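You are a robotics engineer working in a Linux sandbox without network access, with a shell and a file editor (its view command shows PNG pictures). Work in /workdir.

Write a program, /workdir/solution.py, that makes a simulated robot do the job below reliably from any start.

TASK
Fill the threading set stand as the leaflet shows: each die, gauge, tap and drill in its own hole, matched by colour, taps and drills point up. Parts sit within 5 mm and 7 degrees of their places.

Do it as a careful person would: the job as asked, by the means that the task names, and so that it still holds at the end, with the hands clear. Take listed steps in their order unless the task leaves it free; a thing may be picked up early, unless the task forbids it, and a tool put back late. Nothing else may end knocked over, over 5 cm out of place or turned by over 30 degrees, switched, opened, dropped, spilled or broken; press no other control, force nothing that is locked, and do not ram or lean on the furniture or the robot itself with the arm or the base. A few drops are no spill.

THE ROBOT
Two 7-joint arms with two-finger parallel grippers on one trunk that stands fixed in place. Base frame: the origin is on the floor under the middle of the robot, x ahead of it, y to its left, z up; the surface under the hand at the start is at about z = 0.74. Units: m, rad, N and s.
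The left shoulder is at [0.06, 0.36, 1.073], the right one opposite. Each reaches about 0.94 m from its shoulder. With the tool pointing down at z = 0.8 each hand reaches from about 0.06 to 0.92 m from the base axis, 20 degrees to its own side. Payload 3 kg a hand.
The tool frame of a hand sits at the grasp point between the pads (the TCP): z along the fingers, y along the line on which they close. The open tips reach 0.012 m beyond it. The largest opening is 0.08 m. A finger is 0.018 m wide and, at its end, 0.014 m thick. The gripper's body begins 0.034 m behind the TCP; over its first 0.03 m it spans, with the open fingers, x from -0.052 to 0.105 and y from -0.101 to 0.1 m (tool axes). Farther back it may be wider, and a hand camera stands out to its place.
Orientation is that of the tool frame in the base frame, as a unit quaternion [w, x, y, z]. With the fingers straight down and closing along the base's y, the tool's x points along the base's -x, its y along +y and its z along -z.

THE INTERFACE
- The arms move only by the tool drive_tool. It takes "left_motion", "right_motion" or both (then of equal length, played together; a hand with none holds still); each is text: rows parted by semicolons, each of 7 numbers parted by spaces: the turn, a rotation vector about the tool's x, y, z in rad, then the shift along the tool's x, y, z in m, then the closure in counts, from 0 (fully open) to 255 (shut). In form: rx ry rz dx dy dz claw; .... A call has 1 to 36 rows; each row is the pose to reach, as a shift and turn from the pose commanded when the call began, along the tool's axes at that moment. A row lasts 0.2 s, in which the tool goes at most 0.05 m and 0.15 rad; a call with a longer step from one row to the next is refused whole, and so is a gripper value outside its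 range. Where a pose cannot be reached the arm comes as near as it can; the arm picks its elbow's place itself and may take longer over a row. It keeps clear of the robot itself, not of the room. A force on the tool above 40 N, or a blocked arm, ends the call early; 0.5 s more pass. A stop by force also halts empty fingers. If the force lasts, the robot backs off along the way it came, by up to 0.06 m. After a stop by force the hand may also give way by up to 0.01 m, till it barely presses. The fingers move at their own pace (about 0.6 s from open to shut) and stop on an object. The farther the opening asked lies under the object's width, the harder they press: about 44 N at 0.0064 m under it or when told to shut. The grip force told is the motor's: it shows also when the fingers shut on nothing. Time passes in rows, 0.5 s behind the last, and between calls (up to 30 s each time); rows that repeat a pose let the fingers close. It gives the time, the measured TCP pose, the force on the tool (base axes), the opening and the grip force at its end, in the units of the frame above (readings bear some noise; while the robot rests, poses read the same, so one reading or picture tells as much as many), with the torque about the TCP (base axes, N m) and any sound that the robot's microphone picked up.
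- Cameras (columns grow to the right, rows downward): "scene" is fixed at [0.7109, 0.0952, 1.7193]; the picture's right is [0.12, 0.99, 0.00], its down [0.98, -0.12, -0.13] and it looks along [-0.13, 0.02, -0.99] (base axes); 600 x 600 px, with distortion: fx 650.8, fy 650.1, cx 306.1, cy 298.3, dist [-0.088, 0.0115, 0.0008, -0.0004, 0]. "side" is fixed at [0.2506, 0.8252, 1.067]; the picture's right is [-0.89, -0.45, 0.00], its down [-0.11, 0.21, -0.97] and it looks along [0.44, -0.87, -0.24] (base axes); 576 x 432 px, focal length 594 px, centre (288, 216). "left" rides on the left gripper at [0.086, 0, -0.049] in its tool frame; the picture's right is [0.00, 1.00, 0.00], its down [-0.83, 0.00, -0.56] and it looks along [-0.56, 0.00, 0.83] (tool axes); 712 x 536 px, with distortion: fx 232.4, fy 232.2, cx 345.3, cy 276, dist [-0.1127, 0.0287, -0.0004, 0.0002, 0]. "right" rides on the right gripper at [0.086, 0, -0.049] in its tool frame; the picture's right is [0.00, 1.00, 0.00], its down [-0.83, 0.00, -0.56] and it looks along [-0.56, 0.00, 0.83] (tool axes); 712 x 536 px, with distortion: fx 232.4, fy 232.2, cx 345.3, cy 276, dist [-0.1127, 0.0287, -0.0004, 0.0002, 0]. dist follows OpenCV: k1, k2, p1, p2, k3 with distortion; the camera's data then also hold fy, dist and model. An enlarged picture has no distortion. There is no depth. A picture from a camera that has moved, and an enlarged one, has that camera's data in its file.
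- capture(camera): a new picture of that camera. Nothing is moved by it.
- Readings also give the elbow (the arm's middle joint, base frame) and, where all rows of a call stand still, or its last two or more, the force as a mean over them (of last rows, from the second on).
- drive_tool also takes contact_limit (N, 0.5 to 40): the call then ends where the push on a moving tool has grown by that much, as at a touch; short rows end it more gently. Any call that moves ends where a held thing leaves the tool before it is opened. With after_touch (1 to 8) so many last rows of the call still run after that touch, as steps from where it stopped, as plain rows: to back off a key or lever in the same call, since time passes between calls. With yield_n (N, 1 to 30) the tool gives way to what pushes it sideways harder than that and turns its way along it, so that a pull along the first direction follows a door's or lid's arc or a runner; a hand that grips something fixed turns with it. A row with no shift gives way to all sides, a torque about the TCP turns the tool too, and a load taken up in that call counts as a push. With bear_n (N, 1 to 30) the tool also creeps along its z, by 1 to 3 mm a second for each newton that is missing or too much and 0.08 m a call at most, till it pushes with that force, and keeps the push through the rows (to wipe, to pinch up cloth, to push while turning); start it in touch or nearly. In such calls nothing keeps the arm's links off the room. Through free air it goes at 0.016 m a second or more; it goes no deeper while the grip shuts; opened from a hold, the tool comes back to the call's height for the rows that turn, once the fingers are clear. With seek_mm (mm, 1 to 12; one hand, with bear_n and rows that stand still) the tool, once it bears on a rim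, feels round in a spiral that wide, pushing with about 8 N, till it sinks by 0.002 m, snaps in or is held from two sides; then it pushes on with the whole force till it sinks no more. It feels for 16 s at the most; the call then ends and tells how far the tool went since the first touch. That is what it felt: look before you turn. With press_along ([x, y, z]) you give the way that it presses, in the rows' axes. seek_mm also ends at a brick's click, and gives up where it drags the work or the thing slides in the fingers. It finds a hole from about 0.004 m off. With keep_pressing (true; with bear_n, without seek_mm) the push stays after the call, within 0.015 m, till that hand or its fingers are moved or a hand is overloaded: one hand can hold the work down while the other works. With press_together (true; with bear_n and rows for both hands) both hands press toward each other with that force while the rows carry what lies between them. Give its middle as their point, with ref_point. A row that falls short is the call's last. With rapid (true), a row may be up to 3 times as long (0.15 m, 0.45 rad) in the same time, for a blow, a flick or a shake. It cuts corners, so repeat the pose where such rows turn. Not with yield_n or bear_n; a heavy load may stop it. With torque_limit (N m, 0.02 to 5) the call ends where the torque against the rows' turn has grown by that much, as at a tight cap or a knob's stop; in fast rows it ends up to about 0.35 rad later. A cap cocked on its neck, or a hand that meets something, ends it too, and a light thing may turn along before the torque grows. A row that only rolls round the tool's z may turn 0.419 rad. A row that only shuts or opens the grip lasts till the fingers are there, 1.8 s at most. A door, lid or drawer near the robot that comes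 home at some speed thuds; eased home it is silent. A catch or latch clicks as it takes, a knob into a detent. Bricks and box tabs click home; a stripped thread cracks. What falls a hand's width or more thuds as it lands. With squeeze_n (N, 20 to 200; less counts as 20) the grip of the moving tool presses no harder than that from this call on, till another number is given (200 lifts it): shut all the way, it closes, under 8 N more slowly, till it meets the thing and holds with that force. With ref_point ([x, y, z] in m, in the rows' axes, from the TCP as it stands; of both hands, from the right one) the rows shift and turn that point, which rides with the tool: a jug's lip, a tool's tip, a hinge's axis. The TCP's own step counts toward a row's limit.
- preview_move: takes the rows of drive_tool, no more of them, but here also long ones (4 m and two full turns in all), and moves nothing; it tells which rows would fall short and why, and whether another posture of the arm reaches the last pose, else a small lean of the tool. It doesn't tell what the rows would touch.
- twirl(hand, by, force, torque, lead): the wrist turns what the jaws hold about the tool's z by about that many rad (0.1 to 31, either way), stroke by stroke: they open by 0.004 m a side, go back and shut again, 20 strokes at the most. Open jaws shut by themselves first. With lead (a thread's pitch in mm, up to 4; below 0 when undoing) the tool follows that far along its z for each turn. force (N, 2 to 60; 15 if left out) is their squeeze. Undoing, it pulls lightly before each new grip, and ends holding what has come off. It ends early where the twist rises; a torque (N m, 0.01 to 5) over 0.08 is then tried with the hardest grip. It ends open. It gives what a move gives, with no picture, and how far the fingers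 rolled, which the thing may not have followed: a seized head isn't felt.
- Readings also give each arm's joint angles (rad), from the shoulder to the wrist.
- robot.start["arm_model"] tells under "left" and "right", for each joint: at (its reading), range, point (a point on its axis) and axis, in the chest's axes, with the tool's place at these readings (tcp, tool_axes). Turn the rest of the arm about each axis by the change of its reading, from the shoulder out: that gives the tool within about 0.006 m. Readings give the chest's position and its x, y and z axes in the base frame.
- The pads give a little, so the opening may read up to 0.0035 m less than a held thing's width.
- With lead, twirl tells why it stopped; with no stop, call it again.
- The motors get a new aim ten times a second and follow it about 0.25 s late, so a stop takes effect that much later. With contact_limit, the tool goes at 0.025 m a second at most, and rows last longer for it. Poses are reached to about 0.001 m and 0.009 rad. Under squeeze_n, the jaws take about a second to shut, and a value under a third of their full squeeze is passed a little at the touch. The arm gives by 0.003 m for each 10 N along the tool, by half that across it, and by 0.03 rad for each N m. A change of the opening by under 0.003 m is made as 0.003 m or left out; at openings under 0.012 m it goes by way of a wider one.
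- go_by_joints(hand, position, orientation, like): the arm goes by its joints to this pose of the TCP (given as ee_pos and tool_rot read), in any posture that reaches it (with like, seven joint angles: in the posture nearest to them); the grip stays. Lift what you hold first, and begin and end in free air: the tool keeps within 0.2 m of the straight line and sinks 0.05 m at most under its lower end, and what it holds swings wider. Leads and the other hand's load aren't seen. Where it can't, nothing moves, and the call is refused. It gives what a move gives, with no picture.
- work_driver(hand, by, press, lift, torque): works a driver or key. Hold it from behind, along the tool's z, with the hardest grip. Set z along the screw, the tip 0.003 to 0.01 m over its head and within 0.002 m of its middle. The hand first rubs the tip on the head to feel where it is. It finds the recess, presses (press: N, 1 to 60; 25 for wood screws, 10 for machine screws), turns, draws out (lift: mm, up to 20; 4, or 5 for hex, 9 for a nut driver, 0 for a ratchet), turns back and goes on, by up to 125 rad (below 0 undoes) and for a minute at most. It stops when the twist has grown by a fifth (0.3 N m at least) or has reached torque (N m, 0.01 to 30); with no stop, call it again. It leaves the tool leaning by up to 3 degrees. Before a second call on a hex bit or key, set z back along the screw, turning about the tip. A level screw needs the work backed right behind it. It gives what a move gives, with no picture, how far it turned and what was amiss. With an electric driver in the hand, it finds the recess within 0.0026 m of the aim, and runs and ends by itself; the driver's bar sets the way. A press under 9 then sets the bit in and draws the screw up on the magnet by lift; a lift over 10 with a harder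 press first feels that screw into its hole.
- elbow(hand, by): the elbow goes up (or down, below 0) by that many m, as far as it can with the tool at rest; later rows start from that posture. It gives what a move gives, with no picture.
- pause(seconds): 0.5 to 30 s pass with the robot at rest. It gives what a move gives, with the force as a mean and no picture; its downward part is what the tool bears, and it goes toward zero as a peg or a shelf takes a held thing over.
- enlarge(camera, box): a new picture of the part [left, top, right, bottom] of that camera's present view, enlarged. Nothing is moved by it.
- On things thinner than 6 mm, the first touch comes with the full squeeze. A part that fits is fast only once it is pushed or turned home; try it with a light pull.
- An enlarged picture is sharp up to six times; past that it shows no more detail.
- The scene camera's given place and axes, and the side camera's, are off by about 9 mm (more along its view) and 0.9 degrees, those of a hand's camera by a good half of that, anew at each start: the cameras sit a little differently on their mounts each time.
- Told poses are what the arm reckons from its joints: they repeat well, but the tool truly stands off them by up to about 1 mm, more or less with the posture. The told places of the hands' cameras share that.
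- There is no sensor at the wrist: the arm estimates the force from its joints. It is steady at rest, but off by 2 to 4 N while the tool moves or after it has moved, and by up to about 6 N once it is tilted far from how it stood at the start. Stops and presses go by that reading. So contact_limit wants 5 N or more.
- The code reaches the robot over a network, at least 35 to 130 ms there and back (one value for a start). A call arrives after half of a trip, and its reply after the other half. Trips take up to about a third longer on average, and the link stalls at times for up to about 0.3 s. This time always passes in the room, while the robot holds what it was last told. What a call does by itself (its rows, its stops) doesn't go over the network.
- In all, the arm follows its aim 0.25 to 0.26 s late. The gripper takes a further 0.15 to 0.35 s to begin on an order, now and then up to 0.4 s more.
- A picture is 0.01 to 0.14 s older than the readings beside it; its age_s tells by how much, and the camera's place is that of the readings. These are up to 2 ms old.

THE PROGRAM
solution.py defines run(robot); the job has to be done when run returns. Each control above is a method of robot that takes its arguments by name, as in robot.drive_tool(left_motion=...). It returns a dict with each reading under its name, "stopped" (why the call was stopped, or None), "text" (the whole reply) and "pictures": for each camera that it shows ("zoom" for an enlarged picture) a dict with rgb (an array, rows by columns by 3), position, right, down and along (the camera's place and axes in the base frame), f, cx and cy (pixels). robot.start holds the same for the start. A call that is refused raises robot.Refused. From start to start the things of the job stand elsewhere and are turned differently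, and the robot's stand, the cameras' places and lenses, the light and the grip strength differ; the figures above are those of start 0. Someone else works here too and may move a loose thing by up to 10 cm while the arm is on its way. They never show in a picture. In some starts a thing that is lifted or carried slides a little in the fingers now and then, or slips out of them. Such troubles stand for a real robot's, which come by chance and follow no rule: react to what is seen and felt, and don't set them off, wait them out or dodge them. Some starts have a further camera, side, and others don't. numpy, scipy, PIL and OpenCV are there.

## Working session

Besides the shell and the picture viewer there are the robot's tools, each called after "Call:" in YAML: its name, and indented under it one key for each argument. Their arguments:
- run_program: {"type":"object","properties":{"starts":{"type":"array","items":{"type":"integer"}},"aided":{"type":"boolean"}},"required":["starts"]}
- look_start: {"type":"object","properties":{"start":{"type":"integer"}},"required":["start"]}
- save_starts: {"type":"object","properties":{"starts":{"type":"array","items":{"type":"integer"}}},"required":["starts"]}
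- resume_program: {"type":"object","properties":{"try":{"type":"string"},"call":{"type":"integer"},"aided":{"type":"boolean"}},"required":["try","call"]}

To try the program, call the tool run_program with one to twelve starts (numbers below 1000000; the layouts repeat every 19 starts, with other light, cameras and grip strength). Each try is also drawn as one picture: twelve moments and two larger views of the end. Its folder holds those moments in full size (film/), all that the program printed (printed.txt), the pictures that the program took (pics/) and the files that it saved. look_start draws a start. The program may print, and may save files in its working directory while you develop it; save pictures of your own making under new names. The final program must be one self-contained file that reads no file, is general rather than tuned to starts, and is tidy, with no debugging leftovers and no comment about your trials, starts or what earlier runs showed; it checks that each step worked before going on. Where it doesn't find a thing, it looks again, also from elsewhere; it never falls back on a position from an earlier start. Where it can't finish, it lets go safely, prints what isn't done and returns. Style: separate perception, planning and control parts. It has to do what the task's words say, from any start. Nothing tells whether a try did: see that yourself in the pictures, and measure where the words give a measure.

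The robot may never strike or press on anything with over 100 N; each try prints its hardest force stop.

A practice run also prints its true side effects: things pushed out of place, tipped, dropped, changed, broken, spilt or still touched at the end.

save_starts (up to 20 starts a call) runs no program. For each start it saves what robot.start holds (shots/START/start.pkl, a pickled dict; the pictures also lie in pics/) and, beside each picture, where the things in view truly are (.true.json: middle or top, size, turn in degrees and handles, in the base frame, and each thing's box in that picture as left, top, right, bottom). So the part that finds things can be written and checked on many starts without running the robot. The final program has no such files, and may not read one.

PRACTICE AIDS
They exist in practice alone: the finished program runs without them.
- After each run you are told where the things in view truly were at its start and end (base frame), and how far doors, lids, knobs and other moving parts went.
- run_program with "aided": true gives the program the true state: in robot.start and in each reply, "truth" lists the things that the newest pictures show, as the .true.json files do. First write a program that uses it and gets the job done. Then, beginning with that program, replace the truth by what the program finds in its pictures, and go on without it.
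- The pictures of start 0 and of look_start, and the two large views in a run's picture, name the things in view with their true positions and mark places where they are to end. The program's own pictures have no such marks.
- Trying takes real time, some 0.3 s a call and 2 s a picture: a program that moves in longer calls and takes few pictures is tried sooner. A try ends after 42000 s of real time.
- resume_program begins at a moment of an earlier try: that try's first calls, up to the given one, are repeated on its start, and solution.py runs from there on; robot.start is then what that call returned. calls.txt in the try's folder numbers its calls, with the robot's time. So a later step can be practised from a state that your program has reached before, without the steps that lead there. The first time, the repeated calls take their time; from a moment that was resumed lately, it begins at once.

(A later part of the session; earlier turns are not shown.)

```bash
cd /workdir && cat src/3_parts.py
```

```text
# ======================================================================================================
# Perception: the parts
# ======================================================================================================

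SURE, ENOUGH = 0.62, 0.45  # scores of sightings


def in_sight(view, part, pose, floor):
    """The part's faces and outline as the view's camera sees them, without what lies under the floor."""
    faces, outline = part.mesh.seen_from(pose.inverse()(view.pose.p))
    if part.kind == "gauge" and floor == STAND_Z:
        floor += 15 * MM  # lower down, its outline runs into the ring of the same colour
    return [tuple(column[pose(group[0])[:, 2] > floor] for column in group) for group in (faces, outline)]


def shaded(part, floor):
    """In a hole of the stand, a die's paint is too dark to tell."""
    return part.kind == "die" and floor == STAND_Z


def likeness(view, part, pose, floor, shifts, slack=0.7 * MM):
    """How well (0..1) the view agrees with the part at this pose under each shift; NaN where it does not show."""
    (centres, area), outline = in_sight(view, part, pose, floor)
    middle = pose([0, 0, part.paint_height])
    scale = view.pixels_per_metre(middle)
    if scale < 0.8 / MM or not len(centres):
        return np.full(len(shifts), np.nan)
    moved = (view.project(middle + shifts) - view.project(middle))[:, None]
    spots = view.project(pose(centres)) + moved
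    pixels, normals, _ = across(view, pose, outline)
    pixels, side = pixels + moved, normals * max(slack * scale, 1.3)

    def share(where, value):
        inside = view.inside(where)
        return (np.clip(value, 0, 1) * inside).sum(1), inside.sum(1)

    def filled(which, colour, full):
        return share(spots[:, area == which], view.sample(colour, spots[:, area == which]) / full)

    def bounded(which, colour, full):
        along = outline[3] == which
        return share(pixels[:, along], contrast_across(view, colour, pixels[:, along], side[along]) / full)

    edge = bounded(MARK, None, 0.45) if part.kind == "die" else bounded(MARK, part.mark, 0.9)
    fill, rim = (total / (count + 1) for total, count in (filled(MARK, part.mark, 1.2), edge))
    mark = np.sqrt(fill * rim)
    shine, flank = ((total + 4 * mark) / (count + 4)
                    for total, count in (filled(BODY, part.body, 1.0), bounded(BODY, None, 0.35)))
    weight = 0.15 if part.kind == "gauge" or shaded(part, floor) else 0.5
    score = mark ** (1 - weight) * (0.75 * shine + 0.25 * flank) ** weight
    shows = view.inside(view.project(middle + shifts), border=5)
    return np.where(shows, score ** 2 if part.kind == "die" else score, np.nan)  # any bare disc is half a die


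def best_shift(views, part, pose, floor, shifts=np.zeros((1, 3)), slack=0.7 * MM, share=0.5):
    """The shifted pose that the views agree with best, and how well. Only a share of the views need be unblocked."""
    scores = -np.sort(-np.array([likeness(view, part, pose, floor, shifts, slack) for view in views]), 0)
    count = np.maximum(np.ceil(np.sum(~np.isnan(scores), 0) * share), min(len(views), 2))
    mean = np.sum(np.nan_to_num(scores) * (np.arange(len(views))[:, None] < count), 0) / count
    return pose.shifted(shifts[mean.argmax()]), mean.max()


def part_edges(view, part, pose, floor, reach):
    """Groups of the part's edges, each with its noise in proportion to that of the paint's edges."""
    outline = in_sight(view, part, pose, floor)[1]
    painted = outline[3] == part.paint
    telling = (outline[3] == MARK) & ~painted
    groups = [(painted & (not shaded(part, floor)), part.colour, 0.3, 1), (telling, None, 0.15, 1.5),
              (~painted & ~telling, None, 0.08, 3)]
    return [(Edges(view, pose, [column[which] for column in outline], colour, reach, contrast), noise)
            for which, colour, contrast, noise in groups]


def fit_part(views, part, prior, sigma, floor=0.0, pivot=0.0, start=None, reaches=(2, 1.2, 0.7, 0.4), blur=0.0):
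    """The pose that fits the edges. sigma is the prior's spread along and about the part's own axes at the pivot."""
    frame = prior @ Pose(p=UP * pivot)

    def pose_at(x):
        return frame @ Pose().nudged(x) @ Pose(p=-UP * pivot)

    step = np.zeros(6) if start is None else Pose().step_to(frame.inverse() @ start @ Pose(p=UP * pivot))
    for reach in reaches:
        groups = []
        for view in views:
            noise = np.hypot(0.6, np.hypot(reach * MM / 4, blur) * view.pixels_per_metre(prior.p))
            groups += [(edges, noise * factor)
                       for edges, factor in part_edges(view, part, pose_at(step), floor, reach * MM)]
        step, _ = robust_solve(
            lambda x: np.concatenate([edges.residuals(pose_at(x)) / noise for edges, noise in groups]), step, sigma, 3)
    return pose_at(step)


class Sighting:
    """Where a part is: its pose, the level under which it is hidden in a hole, how well the pictures agree,
    and the part whose hole in the stand it sits in, if any."""

    def __init__(self, pose, floor, score=1.0, hole_of=None):
        self.pose, self.floor, self.score, self.hole_of = pose, floor, score, hole_of

    @property
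    def upright(self):
        return self.pose.axis[2] > 0.9

    @property
    def sure(self):
        return self.score >= (0.5 if self.hole_of else SURE if self.upright else 0.75)

    @property
    def depth(self):
        return max(self.floor - self.pose.p[2], 0)


def seat_in(stand, owner):
    """Where a part is that sits in the owner's hole."""
    return Sighting(Pose(p=stand(owner.hole) + UP * (STAND_Z - RING_Z - owner.hole_depth)), STAND_Z, hole_of=owner)


def square(half, step):
    steps = np.arange(-half, half + step / 2, step)
    return grid(steps, steps, [0])


def refine(views, part, guess, sigma, half=2 * MM, blur=0.0):
    """A sighting near a guessed one: the best shift (and a gauge's best spin), then the fit to the edges."""
    spins = np.radians([0, 15, 30, -15] if part.kind == "gauge" else [0])
    pose = guess.pose
    if half > 3 * MM:
        pose, _ = best_shift(views, part, pose, guess.floor, square(half, 1.5 * MM), 1.5 * MM)
    pose, _ = max((best_shift(views, part, pose @ Pose(about_up(spin)), guess.floor, square(1.5 * MM, 0.5 * MM))
                   for spin in spins), key=lambda found: found[1])
    sigma = list(sigma) + [0.3 if part.kind == "gauge" else 1e-4]
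    pose = fit_part(views, part, pose, sigma, guess.floor, part.paint_height, reaches=(1.5, 1, 0.6, 0.4), blur=blur)
    return Sighting(pose, guess.floor, best_shift(views, part, pose, guess.floor)[1])


def fit_in_hole(views, part, seat):
    """A sighting at a hole of the stand, where a slender part may lean and a die may be caught on the rim."""
    middle = seat.pose.p + UP * seat.depth / 2
    slack = seat.hole_of.foot_radius - part.foot_radius + 0.5 * MM
    axes = [about_up(angle)[:, 0] for angle in np.radians(np.arange(0, 360, 45))]
    if part.kind == "die":
        guesses = [Pose(turn(axis * seat.depth / 2 / part.foot_radius), middle + np.cross(UP, axis) * 1.5 * MM)
                   for axis in axes]
    else:
        guesses = [seat.pose.swung(axis * 1.6 * slack / seat.depth, middle) for axis in axes]
    rough = [best_shift(views, part, guess, seat.floor, square(1 * MM, 1 * MM), 1 * MM, share=1)
             for guess in [seat.pose] + guesses]
    if max(score for _, score in rough) < 0.2:
        return Sighting(seat.pose, seat.floor, 0.0)
    straight, leaning = (refine(views, part, Sighting(pose, seat.floor), [0.5 * MM, 0.5 * MM, 0.1 * MM, 0.02, 0.02],
                                blur=0.3 * MM) for pose, _ in (rough[0], max(rough[1:], key=lambda found: found[1])))
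    if_straight, if_leaning = (best_shift(views, part, seen.pose, seat.floor, share=1)[1] for seen in (straight, leaning))
    return judged(part, leaning if if_leaning > if_straight + 0.015 else straight, seat)


def judged(part, seen, seat):
    """The sighting, marked as one in that hole if it is."""
    slack = seat.hole_of.foot_radius - part.foot_radius + 0.5 * MM
    may_lean = np.radians(6) if part.kind == "die" else np.radians(3.5) + 2 * slack / seat.depth
    off = seen.pose(UP * seat.depth / 2) - seat.pose(UP * seat.depth / 2)
    if seen.score >= ENOUGH and np.hypot(*off[:2]) < 3 * MM + slack and off[2] < 1.8 * MM and seen.pose.lean < may_lean:
        return Sighting(seen.pose, seat.floor, seen.score, seat.hole_of)
    return seen


class Search:
    """Looks for parts in a set of views, within a rectangle of the table."""

    STEP = 1.5 * MM

    def __init__(self, views, low, high, stand, leaflet, found=(), refuted=()):
        self.views, self.stand, self.leaflet, self.found, self.refuted = views, stand, leaflet, dict(found), refuted
        self.xs, self.ys = (np.arange(a, b, self.STEP) for a, b in zip(low, high))
        local = stand.inverse()(grid(self.xs, self.ys, [RING_Z]))[:, :2].reshape(len(self.xs), len(self.ys), 2)
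        self.beside_stand = (np.abs(local) > STAND_HALF).any(-1)
        self._flat = {}

    def flat(self, name, z):
        """The mean of a colour map over the views, laid flat at height z."""
        z = round(z / (2 * MM)) * 2 * MM
        if (name, z) not in self._flat:
            size = (len(self.ys), len(self.xs))
            total, count = np.zeros(size[::-1], np.float32), np.zeros(size[::-1], np.float32)
            for view in self.views:
                if view.dist.any():
                    continue
                origin = np.array([self.xs[0], self.ys[0], z]) - view.pose.p
                lens = np.array([[view.focal[0], 0, view.centre[0]], [0, view.focal[1], view.centre[1]], [0, 0, 1]])
                matrix = lens @ view.pose.R.T @ np.column_stack([[0, self.STEP, 0], [self.STEP, 0, 0], origin])
                laid = cv2.warpPerspective(view.map(name), matrix, size, flags=cv2.INTER_LINEAR | cv2.WARP_INVERSE_MAP,
                                           borderValue=-3e4) * np.float32(1e-3)
                depth = (matrix[2, 0] * np.arange(size[0]) + matrix[2, 2])[None] + matrix[2, 1] * np.arange(size[1])[:, None]
                shows = (laid >= 0) & (depth > 0) & (depth < view.focal[0] * MM)
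                total += np.minimum(laid, 2) * shows
                count += shows
            self._flat[name, z] = total / np.maximum(count, 2)
        return self._flat[name, z]

    def spots(self, response, least, count):
        """Places (x, y) of a response's highest peaks."""
        response = cv2.GaussianBlur(response, (0, 0), 1)
        i, j = np.nonzero((response >= cv2.dilate(response, np.ones((15, 15)))) & (response > least))
        order = np.argsort(-response[i, j])[:count]
        return np.c_[self.xs[i[order]], self.ys[j[order]]]

    def upright_guesses(self, part, floor, sunk):
        foot, possible = floor - sunk, self.beside_stand | (floor >= STAND_Z)
        if part.kind == "die":
            distance = np.hypot(*np.mgrid[-24:25, -24:25]) * self.STEP / part.foot_radius
            face, around = np.abs(distance - 0.82) < 0.13, np.abs(distance - 1.25) < 0.17
            kernel = (face / face.sum() - around / around.sum()).astype(np.float32)
            spots = self.spots(cv2.filter2D(self.flat("steel", foot + part.length), -1, kernel) * possible, 0.25, 5)
        else:
            offsets = (-16 * MM, 0, 16 * MM) if part.kind == "gauge" else (0,)
            paint = np.min([self.flat(part.colour, foot + part.paint_height + offset) for offset in offsets], 0)
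            spots = self.spots(cv2.morphologyEx(paint, cv2.MORPH_TOPHAT, np.ones((21, 21))) * possible, 0.35, 8)
        return [Sighting(Pose(p=[x, y, foot]), floor) for x, y in spots]

    def showing(self, point):
        """The few views that show a point most sharply, each from a different place."""
        views = [view for view in self.views if view.inside(view.project(point), border=8)]
        views.sort(key=lambda view: not view.inside(view.project(point), border=50))
        views = [view for k, view in enumerate(views)
                 if all(np.linalg.norm(view.told.p - other.told.p) > 5 * MM for other in views[:k])]
        return sorted(views, key=lambda view: -view.pixels_per_metre(point))[:6]

    def best_of(self, part, guesses, sigma):
        rough = []
        for guess in guesses:
            views = self.showing(guess.pose([0, 0, part.paint_height]))
            if len(views) >= 2 and self.free(part, guess):
                shifts = square(3 * MM, 1.5 * MM) if guess.floor else grid(*[np.arange(-4, 4.1, 2) * MM] * 3)
                pose, score = best_shift(views, part, guess.pose, guess.floor, shifts, 1.2 * MM)
                rough.append((score, views, Sighting(pose, guess.floor)))
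        rough.sort(key=lambda found: -found[0])
        found = [refine(views, part, guess, sigma, blur=0.3 * MM) for score, views, guess in rough[:3] if score > 0.3]
        for seen in found:
            seen.score -= 0.15 * self.refuted_at(part, seen)
        return max(found, key=lambda sighting: sighting.score, default=Sighting(None, None, 0.0))

    def standing(self, part):
        supports = [(RACK_Z, part.rack_depth)] + [(TABLE_Z, 0)] * (part.kind in ("die", "gauge"))
        return [guess for floor, sunk in supports for guess in self.upright_guesses(part, floor, sunk)]

    def fallen(self, part):
        """Guesses for a part that lies or leans anywhere."""
        levels = TABLE_Z + np.arange(4, 64, 4) * MM
        paint = np.array([cv2.GaussianBlur(self.flat(part.colour, z), (0, 0), 1.5) for z in levels])
        seeds = []
        for x, y in self.spots(cv2.morphologyEx(paint.max(0), cv2.MORPH_TOPHAT, np.ones((21, 21))), 0.35, 40):
            column = paint[:, np.abs(self.xs - x).argmin(), np.abs(self.ys - y).argmin()]
            high = column > 0.95 * column.max()
            seeds.append(np.array([x, y, levels[high].mean()]))
        seeds = [seed for seed in seeds if self.unexplained(seed)][:8]
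        if part.kind != "die":
            return [guess for seed in seeds for guess in self.directions(part, seed)]
        flat = [guess for floor in (TABLE_Z, TABLE_Z + 14 * MM, RACK_Z, STAND_Z, STAND_Z + 6 * MM)
                for guess in self.upright_guesses(part, floor, 0)]
        on_edge = [lying_pose(np.array([np.cos(a), np.sin(a), 0]), seed, part.paint_height)
                   for seed in seeds[:3] for a in np.radians(np.arange(0, 180, 15))]
        return [Sighting(pose, 0.0) for pose in [guess.pose for guess in flat] + on_edge]

    def directions(self, part, seed):
        """The best ways that a slender part can run through a spot of its paint."""
        yaw, pitch = grid(np.radians(np.arange(0, 360, 3)), np.radians(np.arange(-45, 80, 5))).T
        axes = np.c_[np.cos(yaw) * np.cos(pitch), np.sin(yaw) * np.cos(pitch), np.sin(pitch)]
        views = self.showing(seed)[:5]
        heights = np.linspace(2 * MM, part.length - 2 * MM, 16)
        painted = heights > 21 * MM if part.kind == "gauge" else np.abs(heights - part.paint_height) < 5 * MM
        found = []
        for at in part.paint_height + np.arange(-20, 21, 5) * MM if part.kind == "gauge" else [part.paint_height]:
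            points = seed + axes[:, None] * (heights - at)[:, None]
            points = points[possible := points[..., 2].min(1) > TABLE_Z - 2 * MM]
            score = np.zeros(len(points))
            for view in views:
                side = unit(np.cross(axes[possible][:, None], points - view.pose.p)) * (part.head_radius + 3 * MM)
                for name, which in ((part.mark, painted), (part.body, ~painted)):
                    on, left, right = (np.minimum(view.sample(name, view.project((points + k * side)[:, which])), 1)
                                       for k in (0, -1, 1))
                    score += (on - 0.35 * (left + right)).sum(1)
            for _ in range(2 * bool(len(points))):
                axis = axes[possible][score.argmax()]
                found.append((score.max(), axis, at))
                score[axes[possible] @ axis > 0.9] = -np.inf
        found.sort(key=lambda entry: -entry[0])
        return [Sighting(lying_pose(axis, seed, at), 0.0) for _, axis, at in found[:3]]

    def unexplained(self, point):
        """Is this neither on a part already found, nor on a ring of the stand, nor on the leaflet?"""
        local = self.stand.inverse()(point)
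        on_ring = any(abs(np.linalg.norm((local - part.hole)[:2]) - part.ring_radius + MM) < 3 * MM
                      for part in PARTS) and abs(local[2]) < 2.5 * MM
        on_part = any(np.min(np.linalg.norm(points - point, axis=1) - radii) < 2 * MM
                      for points, radii in (part.spine(seen.pose) for part, seen in self.found.items()))
        return not on_ring and not on_part and self.leaflet.inverse()(point)[0] < 5 * MM

    def at_hole(self, part, owner):
        seat = seat_in(self.stand, owner)
        views = self.showing(seat.pose(UP * part.paint_height))
        return fit_in_hole(views, part, seat) if len(views) >= 2 else Sighting(None, None, 0.0)

    def find(self, expected):
        """Sightings of all parts that can be found; expected maps each part to a list of places to try first."""
        firm, loose = [2 * MM, 2 * MM, 0.2 * MM, 0.002, 0.002], [4 * MM] * 3 + [0.15, 0.15]

        def as_expected(part):
            found = [self.at_hole(part, guess.hole_of or part) if guess.floor == STAND_Z
                     else self.best_of(part, [guess], firm) for guess in expected[part]]
            return max(found, key=lambda seen: seen.score, default=Sighting(None, None, 0.0))

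        def in_a_rack(part):
            return self.best_of(part, self.standing(part), firm)

        def anywhere(part):
            seen = self.best_of(part, expected[part] + self.standing(part) + self.fallen(part), loose)
            at_home = self.at_hole(part, part)
            return at_home if at_home.score > seen.score - 0.05 else judged(part, seen, seat_in(self.stand, part))

        for look in (as_expected, in_a_rack, anywhere):
            sightings = {part: look(part) for part in PARTS if part not in self.found}
            for part, seen in sorted(sightings.items(), key=lambda entry: -entry[1].score):
                if seen.score >= ENOUGH and (seen.sure or look is anywhere) and self.free(part, seen):
                    self.found[part] = seen
        return self.found

    def refuted_at(self, part, sighting):
        """Has a close look failed to show the part at this place?"""
        middle = sighting.pose(UP * part.paint_height)
        return any(other is part and np.linalg.norm(point - middle) < 12 * MM for other, point in self.refuted)

    def free(self, part, sighting):
        """Is this place not taken by another part?"""
        middle = sighting.pose(UP * part.paint_height)
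        return all(np.min(np.linalg.norm(other.spine(seen.pose)[0] - middle, axis=1)) > 6 * MM
                   and (other.colour != part.colour
                        or np.linalg.norm(seen.pose(UP * other.paint_height) - middle) > 12 * MM)
                   for other, seen in self.found.items())


def lying_pose(axis, point, height):
    """The frame of a part with this axis and a level y, whose point at that height over its foot is given."""
    y = unit(np.cross(UP, axis))
    return Pose(np.column_stack([np.cross(y, axis), y, axis]), point - axis * height)


def between_pads(pose, tool):
    """A part's pose once the pads have drawn it into their middle plane; its y is then the tool's."""
    y = tool.R[:, 1]
    axis = unit(pose.axis - y * (pose.axis @ y))
    height = pose.inverse()(tool.p)[2]
    grip = pose(UP * height)
    return Pose(np.column_stack([np.cross(y, axis), y, axis]), grip - y * ((grip - tool.p) @ y) - axis * height)


def fit_held(views, part, prior, tool, slide):
    """A held part's pose and score. Within the pads' middle plane it may have slid by about so much, and swung."""
    grip = prior.inverse()(tool.p)[2]
    shifts = grid(np.arange(-1, 1.1) * slide / 3, [0], np.arange(-5, 2.1, 1 / 3) * slide) @ prior.R.T
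    start, _ = best_shift(views[:1], part, prior, 0.0, shifts, 1.0 * MM)
    spin = 0.05 if part.kind == "gauge" else 1e-4
    sigma = [0.25 * MM + slide / 10, 0.7 * MM, slide, 0.01, 0.009 + 4 * slide, spin]
    pose = fit_part(views, part, prior, sigma, 0.0, grip, start, blur=0.3 * MM)
    return pose, best_shift(views[:1], part, pose, 0.0)[1]


def search_held(side, own, part, prior, tool):
    """The same wherever it sits between the pads, from a view across them and one from the hand's own camera."""
    height = prior.inverse()(tool.p)[2]
    shifts = grid(np.arange(-12, 12.1, 1.5) * MM, [0], np.arange(-30, 18.1, 1.5) * MM) @ prior.R.T
    rough = [best_shift([side], part, prior.swung(tool.R[:, 1] * swing, prior(UP * height)), 0.0, shifts, 1.2 * MM)
             for swing in np.arange(-0.6, 0.61, 0.04)]
    rough.sort(key=lambda found: -found[1])
    sigma = [5 * MM, 0.7 * MM, 5 * MM, 0.01, 0.1, 0.05 if part.kind == "gauge" else 1e-4]
    poses = [fit_part([side], part, pose, sigma, 0.0, height, reaches=(3, 2, 1), blur=0.3 * MM) for pose, _ in rough[:4]]
    poses = [fit_part([side, own], part, pose, sigma, 0.0, height, blur=0.3 * MM) for pose in poses]
    return max((best_shift([side, own], part, pose, 0.0, slack=1 * MM) for pose in poses), key=lambda found: found[1])
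```

```bash
cd /workdir && cat src/4_plan.py src/5_control.py
```

```text
# ======================================================================================================
# Planning
# ======================================================================================================

SIDE = dict(left=1, right=-1)
SHOULDER = {hand: np.array([0.06, 0.36 * side, 1.073]) for hand, side in SIDE.items()}
CAMERA_IN_TOOL = np.array([86, 0, -49]) * MM
POINTING_DOWN = np.diag([-1.0, 1.0, -1.0])


def tool_pose(position, yaw=0.0, tilt=0.0):
    """The fingers point down and close level. At yaw zero the camera is on the robot's side; tilt raises it."""
    return Pose(about_up(yaw) @ POINTING_DOWN @ turn([0, tilt, 0]), position)


def bearing(hand, position):
    reach = position - SHOULDER[hand]
    return np.arctan2(reach[..., 1], reach[..., 0])


def wrist_roll(hand, tool):
    """The tool's yaw as the wrist has to make it, counted from the middle of the wrist's range."""
    yaw = np.arctan2(-tool.R[0, 1], tool.R[1, 1])
    return wrap(yaw - bearing(hand, tool.p) + SIDE[hand] * np.pi / 4)


def way_between(hand, begin, end, stride, swing=0.13):
    """Poses along the straight line, turning the way round that the wrist's range allows."""
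    spin = wrist_roll(hand, end) - wrist_roll(hand, begin) + bearing(hand, end.p) - bearing(hand, begin.p)
    rest = Rotation.from_matrix(begin.R.T @ about_up(-spin) @ end.R).as_rotvec()
    count = max(np.linalg.norm(end.p - begin.p) / stride, np.hypot(spin, np.linalg.norm(rest)) / swing)
    fractions = np.linspace(0, 1, max(int(np.ceil(count)), 1) + 1)[1:]
    return [Pose(about_up(spin * t) @ begin.R @ turn(rest * t), begin.p + t * (end.p - begin.p)) for t in fractions]


def hand_points(opening):
    """Points on the hand's underside in the tool frame, and which of them are on the fingers."""
    pad = opening / MM / 2
    finger = np.concatenate([grid([-x, 0, x], np.linspace(pad + inner, pad + outer, 3), [z]) for x, inner, outer, z in
                             ((7, 0, 14, 13), (9, 0, 15, 11), (10, 0, 18, -6), (12, 4, 23, -15), (13, 8, 27, -23))])
    across_hand, across_camera = np.linspace(-101, 101, 25), [-15, -5, 5, 15]
    circle = np.array([[np.cos(a), np.sin(a), 0] for a in np.radians(np.arange(0, 360, 10))])
    body = [grid([-14, -5, 5, 14], across_hand, [-34]), grid([-23, 23], across_hand, [-46, -100]),
            grid([-52, -42, -32], across_camera, [-44]), grid([-52], across_camera, [-62, -81])]
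    body += [grid([x], across_camera, [z]) for x, z in ((87, -45), (93, -52), (99, -60), (105, -67), (78, -51), (69, -58),
                                                        (60, -66), (50, -72), (40, -80), (95, -74), (86, -80))]
    body += [circle * radius + UP * z for radius, z in ((38, -98), (50, -100), (62, -112), (62, -150), (62, -200))]
    points = np.concatenate([finger, finger * [1, -1, 1]] + body) * MM
    return points, np.arange(len(points)) < 2 * len(finger)


class Bench:
    """What is known of the table: the stand, the leaflet, the racks, other clutter and where each part is."""

    def __init__(self, stand, leaflet):
        self.stand, self.leaflet = stand, leaflet
        self.clutter = self.racks = np.zeros(MAP_POINTS.shape[:2], bool)
        self.parts, self.slots = {}, {}  # sightings of the parts now, and of each in its rack

    def seated(self, part):
        return part in self.parts and self.parts[part].hole_of is part

    def move_stand(self, stand):
        """Note the stand's new place; what sits in it has gone along."""
        for seen in self.parts.values():
            if seen.floor == STAND_Z:
                seen.pose = stand @ self.stand.inverse() @ seen.pose
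        self.stand = stand

    def obstacles(self, without=None, parts=None):
        return Obstacles(self, without, self.parts if parts is None else parts)


class Obstacles:
    """Height maps of everything but one part: a tight one that must be kept, and two roomier ones that should be."""

    def __init__(self, bench, without, parts):
        known = np.clip(TABLE_Z + LEAFLET_SLOPE * bench.leaflet.inverse()(MAP_POINTS)[..., 0], TABLE_Z, LEAFLET_TOP)
        known = np.maximum(known, np.maximum(bench.racks * RACK_Z, covered_by_stand(bench.stand) * STAND_Z))
        known = known.astype(np.float32)
        clutter = bench.clutter & (cv2.dilate(bench.racks.astype(np.uint8), disc(22 * MM)) == 0)
        clutter = (clutter & ~covered_by_stand(bench.stand, 20 * MM)).astype(np.uint8)
        certain = clutter.copy()
        for part, seen in parts.items():
            points, radii = part.spine(seen.pose)
            rise = np.sqrt(max(1 - seen.pose.axis[2] ** 2, 0))
            for point, radius in zip(points, radii):
                i, j = cell_of(point)
                if part is without:
                    cv2.circle(clutter, (int(j), int(i)), int((radius + 28 * MM) / CELL), 0, -1)
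                    cv2.circle(certain, (int(j), int(i)), int((radius + 45 * MM) / CELL), 0, -1)
                    continue
                shape = disc(radius)
                reach = len(shape) // 2
                patch = known[max(i - reach, 0):i + reach + 1, max(j - reach, 0):j + reach + 1]
                if patch.shape == shape.shape:
                    np.maximum(patch, shape * np.float32(point[2] + radius * rise), out=patch)
        self.tight = cv2.dilate(np.maximum(known, certain * np.float32(TABLE_Z + 30 * MM)), disc(4 * MM))
        doubtful = np.maximum(known, clutter * np.float32(TABLE_Z + 70 * MM))
        self.roomy = [cv2.dilate(doubtful, disc(margin)) for margin in (10 * MM, 20 * MM)]


def wrist_centres(hand, R, p):
    """Where the wrist is when the arm stretches towards these tool poses."""
    z = R[..., 2]
    flange = p - 0.207 * z
    back = SHOULDER[hand] - flange
    return flange + 0.088 * unit(back - np.sum(back * z, -1, keepdims=True) * z)


def stretch(hand, R, p):
    """How far the wrist is short of the arm's full reach."""
    return 0.7194 - np.linalg.norm(wrist_centres(hand, R, p) - SHOULDER[hand], axis=-1)


def stacked(poses):
    return np.array([pose.R for pose in poses]), np.array([pose.p for pose in poses])


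def in_room(hand, R, p, points):
    """Points of the tool frame at each pose, followed by a few under the wrist."""
    under = np.array([[0, 0, -70], [50, 0, -50], [-50, 0, -50], [0, 50, -50], [0, -50, -50]]) * MM
    return np.concatenate([points @ R.transpose(0, 2, 1) + p[:, None], wrist_centres(hand, R, p)[:, None] + under], 1)


def pose_costs(hand, R, p, opening, obstacles, watched):
    """How awkward each tool pose is for reach, wrist, room and the camera's sight of a point of the tool frame;
    infinite where it cannot be had."""
    spare = np.minimum(stretch(hand, R, p), stretch(hand, R, p + UP * 0.08))
    roll = np.abs(wrap(np.arctan2(-R[:, 0, 1], R[:, 1, 1]) - bearing(hand, p) + SIDE[hand] * np.pi / 4))
    cost = np.full(len(p), np.inf)
    good = (spare > 6 * MM) & (spare < 0.46) & (roll < 2.65) & (R[:, 2, 2] < -0.5)
    if good.any():
        points, fingers = hand_points(opening)
        points = in_room(hand, R[good], p[good], points)
        fingers = np.r_[fingers, np.zeros(points.shape[1] - len(fingers), bool)]
        cells, z = cell_of(points), points[..., 2]
        clear = np.all(z - obstacles.tight[cells] > np.where(fingers, 0.5 * MM, 3 * MM), 1)
        crowding = sum(weight * ramp(z - roomy[cells], np.where(fingers, 0, 10 * MM), -5 * MM).max(1)
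                       for weight, roomy in zip((2.0, 0.7), obstacles.roomy))
        awkward = (2 * ramp(spare[good], 50 * MM, 10 * MM) ** 2 + ramp(roll[good], 2.2, 2.65) + 0.08 * roll[good]
                   + 0.5 * ramp(-SIDE[hand] * p[good, 1], 0.0, 0.25))
        sight = np.linspace(watched, CAMERA_IN_TOOL, 25)[4:] @ R[good].transpose(0, 2, 1) + p[good, None]
        blocked = np.any(sight[..., 2] < obstacles.tight[cell_of(sight)], 1)
        cost[good] = np.where(clear, crowding + awkward + blocked, np.inf)
    return cost


def spun(pose, centre, angles):
    """The pose turned about the vertical through centre by each angle, as stacked rotations and origins."""
    turns = turn(np.outer(angles, UP))
    return turns @ pose.R, turns @ (pose.p - centre) + centre


SPINS = np.radians(np.arange(0, 360, 5))


def opening_for(part):
    return 2 * float(part.radius_at(part.length)) + 11 * MM


def tip_drop(tilt):
    """How far the fingers' lowest corner lies under the TCP."""
    return max(13 * np.cos(tilt) + 7 * abs(np.sin(tilt)), 11 * np.cos(tilt) + 9 * abs(np.sin(tilt))) * MM


def grasps(part, seen):
    """Families of grasps as (extra cost, tool poses); within a family the part sits alike in the hand."""
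    families = []
    if seen.upright:
        spins = np.radians(np.arange(0, 360, 60)) if part.kind == "gauge" else SPINS
        lean = part.foot_radius * np.sin(seen.pose.lean)
        for tilt in np.radians([0, 10, 20, 30, 40, 50, -10, -20, -30, -40, -50]):
            if part.kind != "die":
                heights = [(part.length - 20 * MM, 0), (part.length - 11 * MM, 0.5)]
            elif abs(tilt) < 0.6:
                heights = [(max(0.3 * part.length - 4 * MM * abs(tilt), 2.2 * MM, lean / 2) + tip_drop(tilt), 0)]
            else:
                heights = []
            for height, extra in heights:
                local = tool_pose(UP * height, 0, tilt)
                eye = local(CAMERA_IN_TOOL) + UP * (60 * MM - part.paint_height)
                extra += 9 * ramp(-eye[0] / eye[2], 0.3, 0.15) * (part.kind in ("tap", "drill"))
                families.append((extra + 2.5 * abs(tilt) + max(-tilt, 0),
                                 [seen.pose @ Pose(about_up(spin)) @ local for spin in spins]))
        return families
    heading = np.arctan2(seen.pose.axis[1], seen.pose.axis[0])
    options = [(heading + flip, 0.0, share * part.length, abs(share - 0.55))
               for flip in (0, np.pi) for share in (0.55, 0.4, 0.7, 0.25, 0.85)]
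    options += [(heading, np.radians(tilt), max(part.length - back, part.length / 2), abs(tilt - 45) / 20)
                for tilt in (45, 38, 30) for back in (16 * MM, 26 * MM)]
    for yaw, tilt, height, extra in options:
        on_axis = seen.pose(UP * height)
        radius = float(part.radius_at(height)) * (0.866 if part.kind == "gauge" else 1)
        rise = max(tip_drop(tilt) - radius + 1.3 * MM, 0)
        families.append((1 + extra, [tool_pose(on_axis + UP * rise, yaw, tilt)]))
    return families


def tools_for(held, goal):
    """Stacked tool poses that put a part at the goal, given the part's pose in the tool frame."""
    target = goal.pose
    if not goal.upright:
        above, back = target.R.T @ UP, -held.R[2]
        target = target @ Pose(about_up(np.arctan2(above[1], above[0]) - np.arctan2(back[1], back[0])))
    tool = target @ held.inverse()
    points, fingers = hand_points(0.03)
    tool = tool.shifted(UP * np.clip(max(goal.floor, TABLE_Z) + MM - tool(points[fingers])[:, 2].min(), 0, 16 * MM))
    return spun(tool, target.p, SPINS if goal.upright else [0.0])


class Leg:
    """One pick and put by one hand: the two tool poses, and the goal as a sighting to be."""

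    def __init__(self, cost, hand, pick, put, goal):
        self.cost, self.hand, self.pick, self.put, self.goal = cost, hand, pick, put, goal


def put_costs(hand, part, held, goal, obstacles):
    """The stacked tool poses that put a held part at the goal, and their costs."""
    R, p = tools_for(held, goal)
    return R, p, pose_costs(hand, R, p, opening_for(part) - 3 * MM, obstacles, held(UP * (goal.depth + 6 * MM)))


def legs(part, seen, goal, obstacles):
    """The ways to bring a part from where it is to the goal in one go, best first."""
    found = []
    for extra, picks in grasps(part, seen):
        paint = picks[0].inverse()(seen.pose(UP * part.paint_height))
        for hand in HANDS:
            to_pick = pose_costs(hand, *stacked(picks), opening_for(part), obstacles, paint)
            if not np.isfinite(to_pick.min()):
                continue
            pick = picks[to_pick.argmin()]
            R, p, to_put = put_costs(hand, part, pick.inverse() @ seen.pose, goal, obstacles)
            if np.isfinite(to_put.min()):
                put = Pose(R[to_put.argmin()], p[to_put.argmin()])
                found.append(Leg(extra + to_pick.min() + to_put.min(), hand, pick, put, goal))
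    return sorted(found, key=lambda leg: leg.cost)


def clear_spot(bench, obstacles, hand):
    """The roomiest place on the bare table within easy reach of both hands, rather on this hand's side."""
    room = cv2.distanceTransform((obstacles.roomy[0] <= TABLE_Z + MM).astype(np.uint8), cv2.DIST_L2, 5) * CELL
    far = np.linalg.norm(MAP_POINTS - [0.48, 0.1 * SIDE[hand], TABLE_Z], axis=-1)
    return MAP_POINTS.reshape(-1, 3)[np.argmax(np.minimum(room, 0.13) - 0.4 * far)]


def stopovers(bench, part, seen, obstacles, parts):
    """Upright and lying places where a part can be set down on the way, to be taken anew."""
    spot = clear_spot(bench, obstacles, "left" if seen.pose.p[1] > 0 else "right")
    taken = [other.pose.p for other in parts.values()]
    holes = [(other, seat_in(bench.stand, other)) for other in PARTS if other is not part] + list(bench.slots.items())
    upright = [hole for other, hole in holes
               if "die" not in (part.kind, other.kind) and 0 <= other.foot_radius - part.foot_radius < 2.1 * MM
               and all(np.linalg.norm((hole.pose.p - foot)[:2]) > 8 * MM for foot in taken)]
    if part.foot_radius > 0.07 * part.length:
        upright.append(Sighting(Pose(p=spot), TABLE_Z))
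    lying = [Sighting(lying_pose(about_up(angle)[:, 0], spot + UP * part.head_radius, 0.7 * part.length), 0.0)
             for angle in np.radians(np.arange(0, 360, 45)) if part.kind != "die" or not seen.upright]
    return upright, lying


def plan(bench, part, parts=None, stopover=True):
    """First legs of the ways to get a part into its hole, best first, each with the cost of the whole way."""
    parts = bench.parts if parts is None else parts
    seen, obstacles, home = parts[part], bench.obstacles(part, parts), seat_in(bench.stand, part)
    direct = legs(part, seen, home, obstacles)
    if not stopover or direct and direct[0].cost < 7:
        return direct
    upright, lying = stopovers(bench, part, seen, obstacles, parts)

    def by_way_of(start, onward):
        found = []
        for goal, rest in onward:
            for leg in legs(part, start, goal, obstacles)[:3]:
                leg.cost += rest + (4 if goal.upright or not start.upright else 8)
                found.append(leg)
        return found

    def with_cost(goals, ways):
        costs = [min([leg.cost for leg in ways(goal)], default=np.inf) for goal in goals]
        return sorted([entry for entry in zip(goals, costs) if np.isfinite(entry[1])], key=lambda entry: entry[1])

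    upright = with_cost(upright, lambda place: legs(part, place, home, obstacles))
    lying = with_cost(lying, lambda place: legs(part, place, home, obstacles) + by_way_of(place, upright[:3]))
    return sorted(direct + by_way_of(seen, upright + lying), key=lambda leg: leg.cost)


def best_order(bench, parts):
    """The order in which these parts stand least in each other's way; those that need a free hole come early."""
    costs = {}

    def cost(part, before):
        if (part, before) not in costs:
            places = {**bench.parts, **{other: seat_in(bench.stand, other) for other in before}}
            direct = plan(bench, part, places, stopover=False)
            costs[part, before] = direct[0].cost if direct else 12 + 3 * len(before)
        return costs[part, before]

    return list(min(itertools.permutations(parts),
                    key=lambda order: sum(cost(part, frozenset(order[:k])) for k, part in enumerate(order))))


def route(hand, begin, end, opening, obstacles, load=(), lowest=0.0):
    """Waypoints up, across at the lowest level with room to spare, and down; load is points carried by the tool."""
    points = np.r_[hand_points(opening)[0], np.reshape(load, (-1, 3))]
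    halfway = way_between(hand, begin, end, np.linalg.norm(end.p - begin.p) / 1.9 + 1e-9, 9)[0]
    options = []
    for pull in (0.0, 0.05, 0.1, 0.2):
        corners = [begin] + [halfway.shifted([-pull, 0, 0])] * (pull > 0) + [end]
        R, p = stacked([begin] + [pose for a, b in zip(corners, corners[1:]) for pose in way_between(hand, a, b, 8 * MM, 0.07)])
        swept = in_room(hand, R, p, points)
        z = max((obstacles.roomy[0][cell_of(swept)] - swept[..., 2] + p[:, 2:]).max() + 12 * MM, lowest)
        short = max(5 * MM - stretch(hand, R, np.c_[p[:, :2], np.maximum(p[:, 2], z)]).min(), 0)
        options.append((z + 0.4 * pull + 20 * short, [pose.shifted(UP * max(z - pose.p[2], 0)) for pose in corners]))
    return min(options, key=lambda option: option[0])[1] + [end]


def viewpoints(hand, stand):
    """Four poses from which a hand's camera sees the stand and its own side of it in different directions."""
    side = SIDE[hand]
    return [within_reach(hand, [stand.p[0] + ahead, stand.p[1] + side * aside, z], side * yaw, tilt)
            for yaw, tilt, ahead, aside, z in ((-1.2, 0, -0.05, 0.22, 1.0), (-0.3, -0.3, -0.15, 0.14, 0.98),
                                               (0, 0.5, 0, 0.1, 1.0), (1.0, 0, -0.1, -0.03, 1.0))]


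def viewpoints_over(hand, point):
    """Three poses from which a hand's camera sees a point on the table closely."""
    poses = []
    for yaw in SIDE[hand] * np.array([-1.3, -0.2, 0.9]):
        back = about_up(yaw) @ [-0.07, 0, 0]
        poses.append(within_reach(hand, [point[0] + back[0], point[1] + back[1], 0.96], yaw, 0))
    return poses


def side_look(hand, tool):
    """Where a hand holds up its part, tilted as it is, and where the other hand's camera sees across its pads."""
    place = np.array([0.45, 0.02 * SIDE[hand], 1.07])
    return (tool_pose(place, 0.0, np.arcsin(tool.R[2, 0])),
            tool_pose(place + [0, -0.18 * SIDE[hand], 0.02], SIDE[hand] * np.pi / 2, -np.pi / 4))


def within_reach(hand, position, yaw, tilt):
    """The tool pose, drawn in towards the shoulder as far as easy reach needs."""
    out = (position - SHOULDER[hand]) * [1, 1, 0]
    return tool_pose(position - unit(out) * max(np.linalg.norm(out) - 0.78 + 0.2 * max(tilt, 0), 0), yaw, tilt)


# ======================================================================================================
# Control
# ======================================================================================================

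FREE_Z = TABLE_Z + 0.2  # over the tallest part


def claw_for(width):
    return int(np.clip(round(255 * (1 - width / 0.08)), 0, 255))


class Camera:
    """Takes pictures with one of the robot's cameras, corrected by what has been learnt of its mount and colours."""

    def __init__(self, robot, name):
        self.robot, self.name = robot, name
        self.twists, self.calibration, self.cast = np.zeros((7, 6)), Calibration(), np.zeros(3)

    def anew(self, view):
        """An earlier view under the present corrections."""
        return View(view.picture, view.twists, self.calibration, self.cast)

    def whole(self):
        picture = self.robot.capture(camera=self.name)["pictures"][self.name]
        return View(picture, self.twists, self.calibration, self.cast)

    def enlarged(self, middle, half):
        box = [int(round(v)) for v in np.r_[middle - half, middle + half]]
        picture = self.robot.enlarge(camera=self.name, box=box)["pictures"]["zoom"]
        return View(picture, self.twists, self.calibration, self.cast)

    def close(self, whole, points):
        """An enlarged picture of the points, or the whole picture where they do not show or fill most of it."""
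        pixels = whole.project(points)
        pixels = pixels[whole.inside(pixels, border=-60)]
        if not len(pixels):
            return whole
        low, high = pixels.min(0), pixels.max(0)
        half = whole.size / 2 * max(np.max((high - low) / whole.size), 1 / 6)
        if half[0] > 0.45 * whole.size[0]:
            return whole
        return self.enlarged(np.clip((low + high) / 2, half, whole.size - half), half)

    def tiles(self, whole, points, zoom=2.5):
        """Enlarged pictures that between them show nearly all of the points."""
        pixels = whole.project(points)
        pixels = pixels[whole.inside(pixels)]
        half = whole.size / zoom / 2
        middles = grid(*[np.linspace(h, size - h, 13) for h, size in zip(half, whole.size)])
        covers = np.all(np.abs(pixels - middles[:, None]) < 0.92 * half, -1)
        views = []
        while covers.sum(1).max() > 0.03 * len(pixels):
            best = covers.sum(1).argmax()
            views.append(self.enlarged(middles[best], half))
            covers = covers[:, ~covers[best]]
        return views


class Arm:
    """One arm with its gripper and camera. It keeps track of the commanded pose, from which rows count.
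    Its poses are true ones, as far as the camera's calibration knows the errors of the joints."""

    def __init__(self, robot, hand):
        self.robot, self.hand, self.camera = robot, hand, Camera(robot, hand)
        self._note(robot.start)
        self._told_aim = self._told
        self.claw = claw_for(self.opening)

    def _note(self, reading):
        w, x, y, z = reading[self.hand + "_tool_rot"]
        self._told = Pose(Rotation.from_quat([x, y, z, w]).as_matrix(), reading[self.hand + "_ee_pos"])
        self.opening, self.joints = reading[self.hand + "_opening"], reading[self.hand + "_joint angles"]
        chest = Pose(np.transpose(reading["chest axes"]), reading["chest position"])
        self.camera.twists = joint_twists(self.robot.start["arm_model"][self.hand], chest, self.joints)
        self.force = np.array(reading[self.hand + "_wrist_force"], float)  # DEV

    @property
    def _error(self):
        return self.camera.calibration.arm_error(self.camera.twists)

    @property
    def measured(self):
        return self._error @ self._told

    @property
    def aim(self):
        return self._error @ self._told_aim

    def _rows(self, poses):
        """The poses as rows; their turns run on past half a turn without a jump."""
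        back, rows, before = self.aim.inverse(), [], np.zeros(3)
        for step in (back @ pose for pose in poses):
            vector = Rotation.from_matrix(step.R).as_rotvec()
            before = min((vector, vector - 2 * np.pi * unit(vector)), key=lambda other: np.linalg.norm(other - before))
            rows.append(" ".join(f"{value:.6f}" for value in np.r_[before, step.p]) + f" {self.claw}")
        return {self.hand + "_motion": ";".join(rows)}

    def _drive(self, poses, **options):
        """Run rows through the poses; true if the tool got to the last one."""
        for first in range(0, len(poses), 22):
            chunk = poses[first:first + 22]
            begin, end = self._told_aim, self._error.inverse() @ chunk[-1]
            try:
                reply = self.robot.drive_tool(**self._rows(chunk), **options)
            except self.robot.Refused:
                return False
            self._note(reply)
            miss = end.step_to(self._told)
            if not reply["stopped"] and np.linalg.norm(miss[:3]) < 8 * MM and np.linalg.norm(miss[3:]) < 0.06:
                self._told_aim = end
                continue
            if "row's line" in (reply["stopped"] or ""):
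                line = unit(end.p - begin.p)
                self._told_aim = begin.shifted(line * ((self._told.p - begin.p) @ line))
            else:
                log("STOPPED", self.hand, miss * 1000, reply["stopped"])  # DEV
                self._told_aim = self._told
            return False
        return True

    def go(self, *waypoints, stride=40 * MM):
        """Move through the waypoints, slowing at each so that it is met closely; true if the tool got there."""
        poses, begin = [], self.aim
        for end in waypoints:
            way = [begin] + way_between(self.hand, begin, end, stride)
            last = way[-2].step_to(end)
            size = max(np.linalg.norm(last[:3]) / (4 * MM), np.linalg.norm(last[3:]) / 0.025)
            if size > 0.01:
                poses += way[1:-1] + [end.nudged(-last / max(size, 1))] * int(size > 1.5) + [end]
                begin = end
        return not poses or self._drive(poses + [begin])

    def rise_clear(self):
        """Go straight up until the whole hand is over the tallest part."""
        lowest = self.aim(hand_points(0.08)[0])[:, 2].min()
        return self.go(self.aim.shifted(UP * max(FREE_Z - lowest, 0)))

    def swing_to(self, pose, like):
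        """Go by the joints, through free air, into the posture nearest to these joint angles."""
        x, y, z, w = Rotation.from_matrix(pose.R).as_quat()
        try:
            self._note(self.robot.go_by_joints(hand=self.hand, position=pose.p.tolist(), orientation=[w, x, y, z],
                                               like=like))
        except self.robot.Refused:
            return
        self._told_aim = self._told

    def feel(self, by, limit=7.0):
        """Shift gently until something is touched; gives how far the tool went."""
        begin = self.aim
        self._drive(way_between(self.hand, begin, begin.shifted(by), 4 * MM), contact_limit=limit)
        return (self.aim.p - begin.p) @ unit(by)

    def set_opening(self, width):
        self.claw = claw_for(width)
        self._drive([self.aim])

    def can_follow(self, *waypoints):
        poses, begin = [], self.aim
        for end in waypoints:
            poses += way_between(self.hand, begin, end, 0.3, 0.9)
            begin = end
        try:
            return "fall short" not in self.robot.preview_move(**self._rows(poses))["text"]
        except self.robot.Refused:
            return False
```

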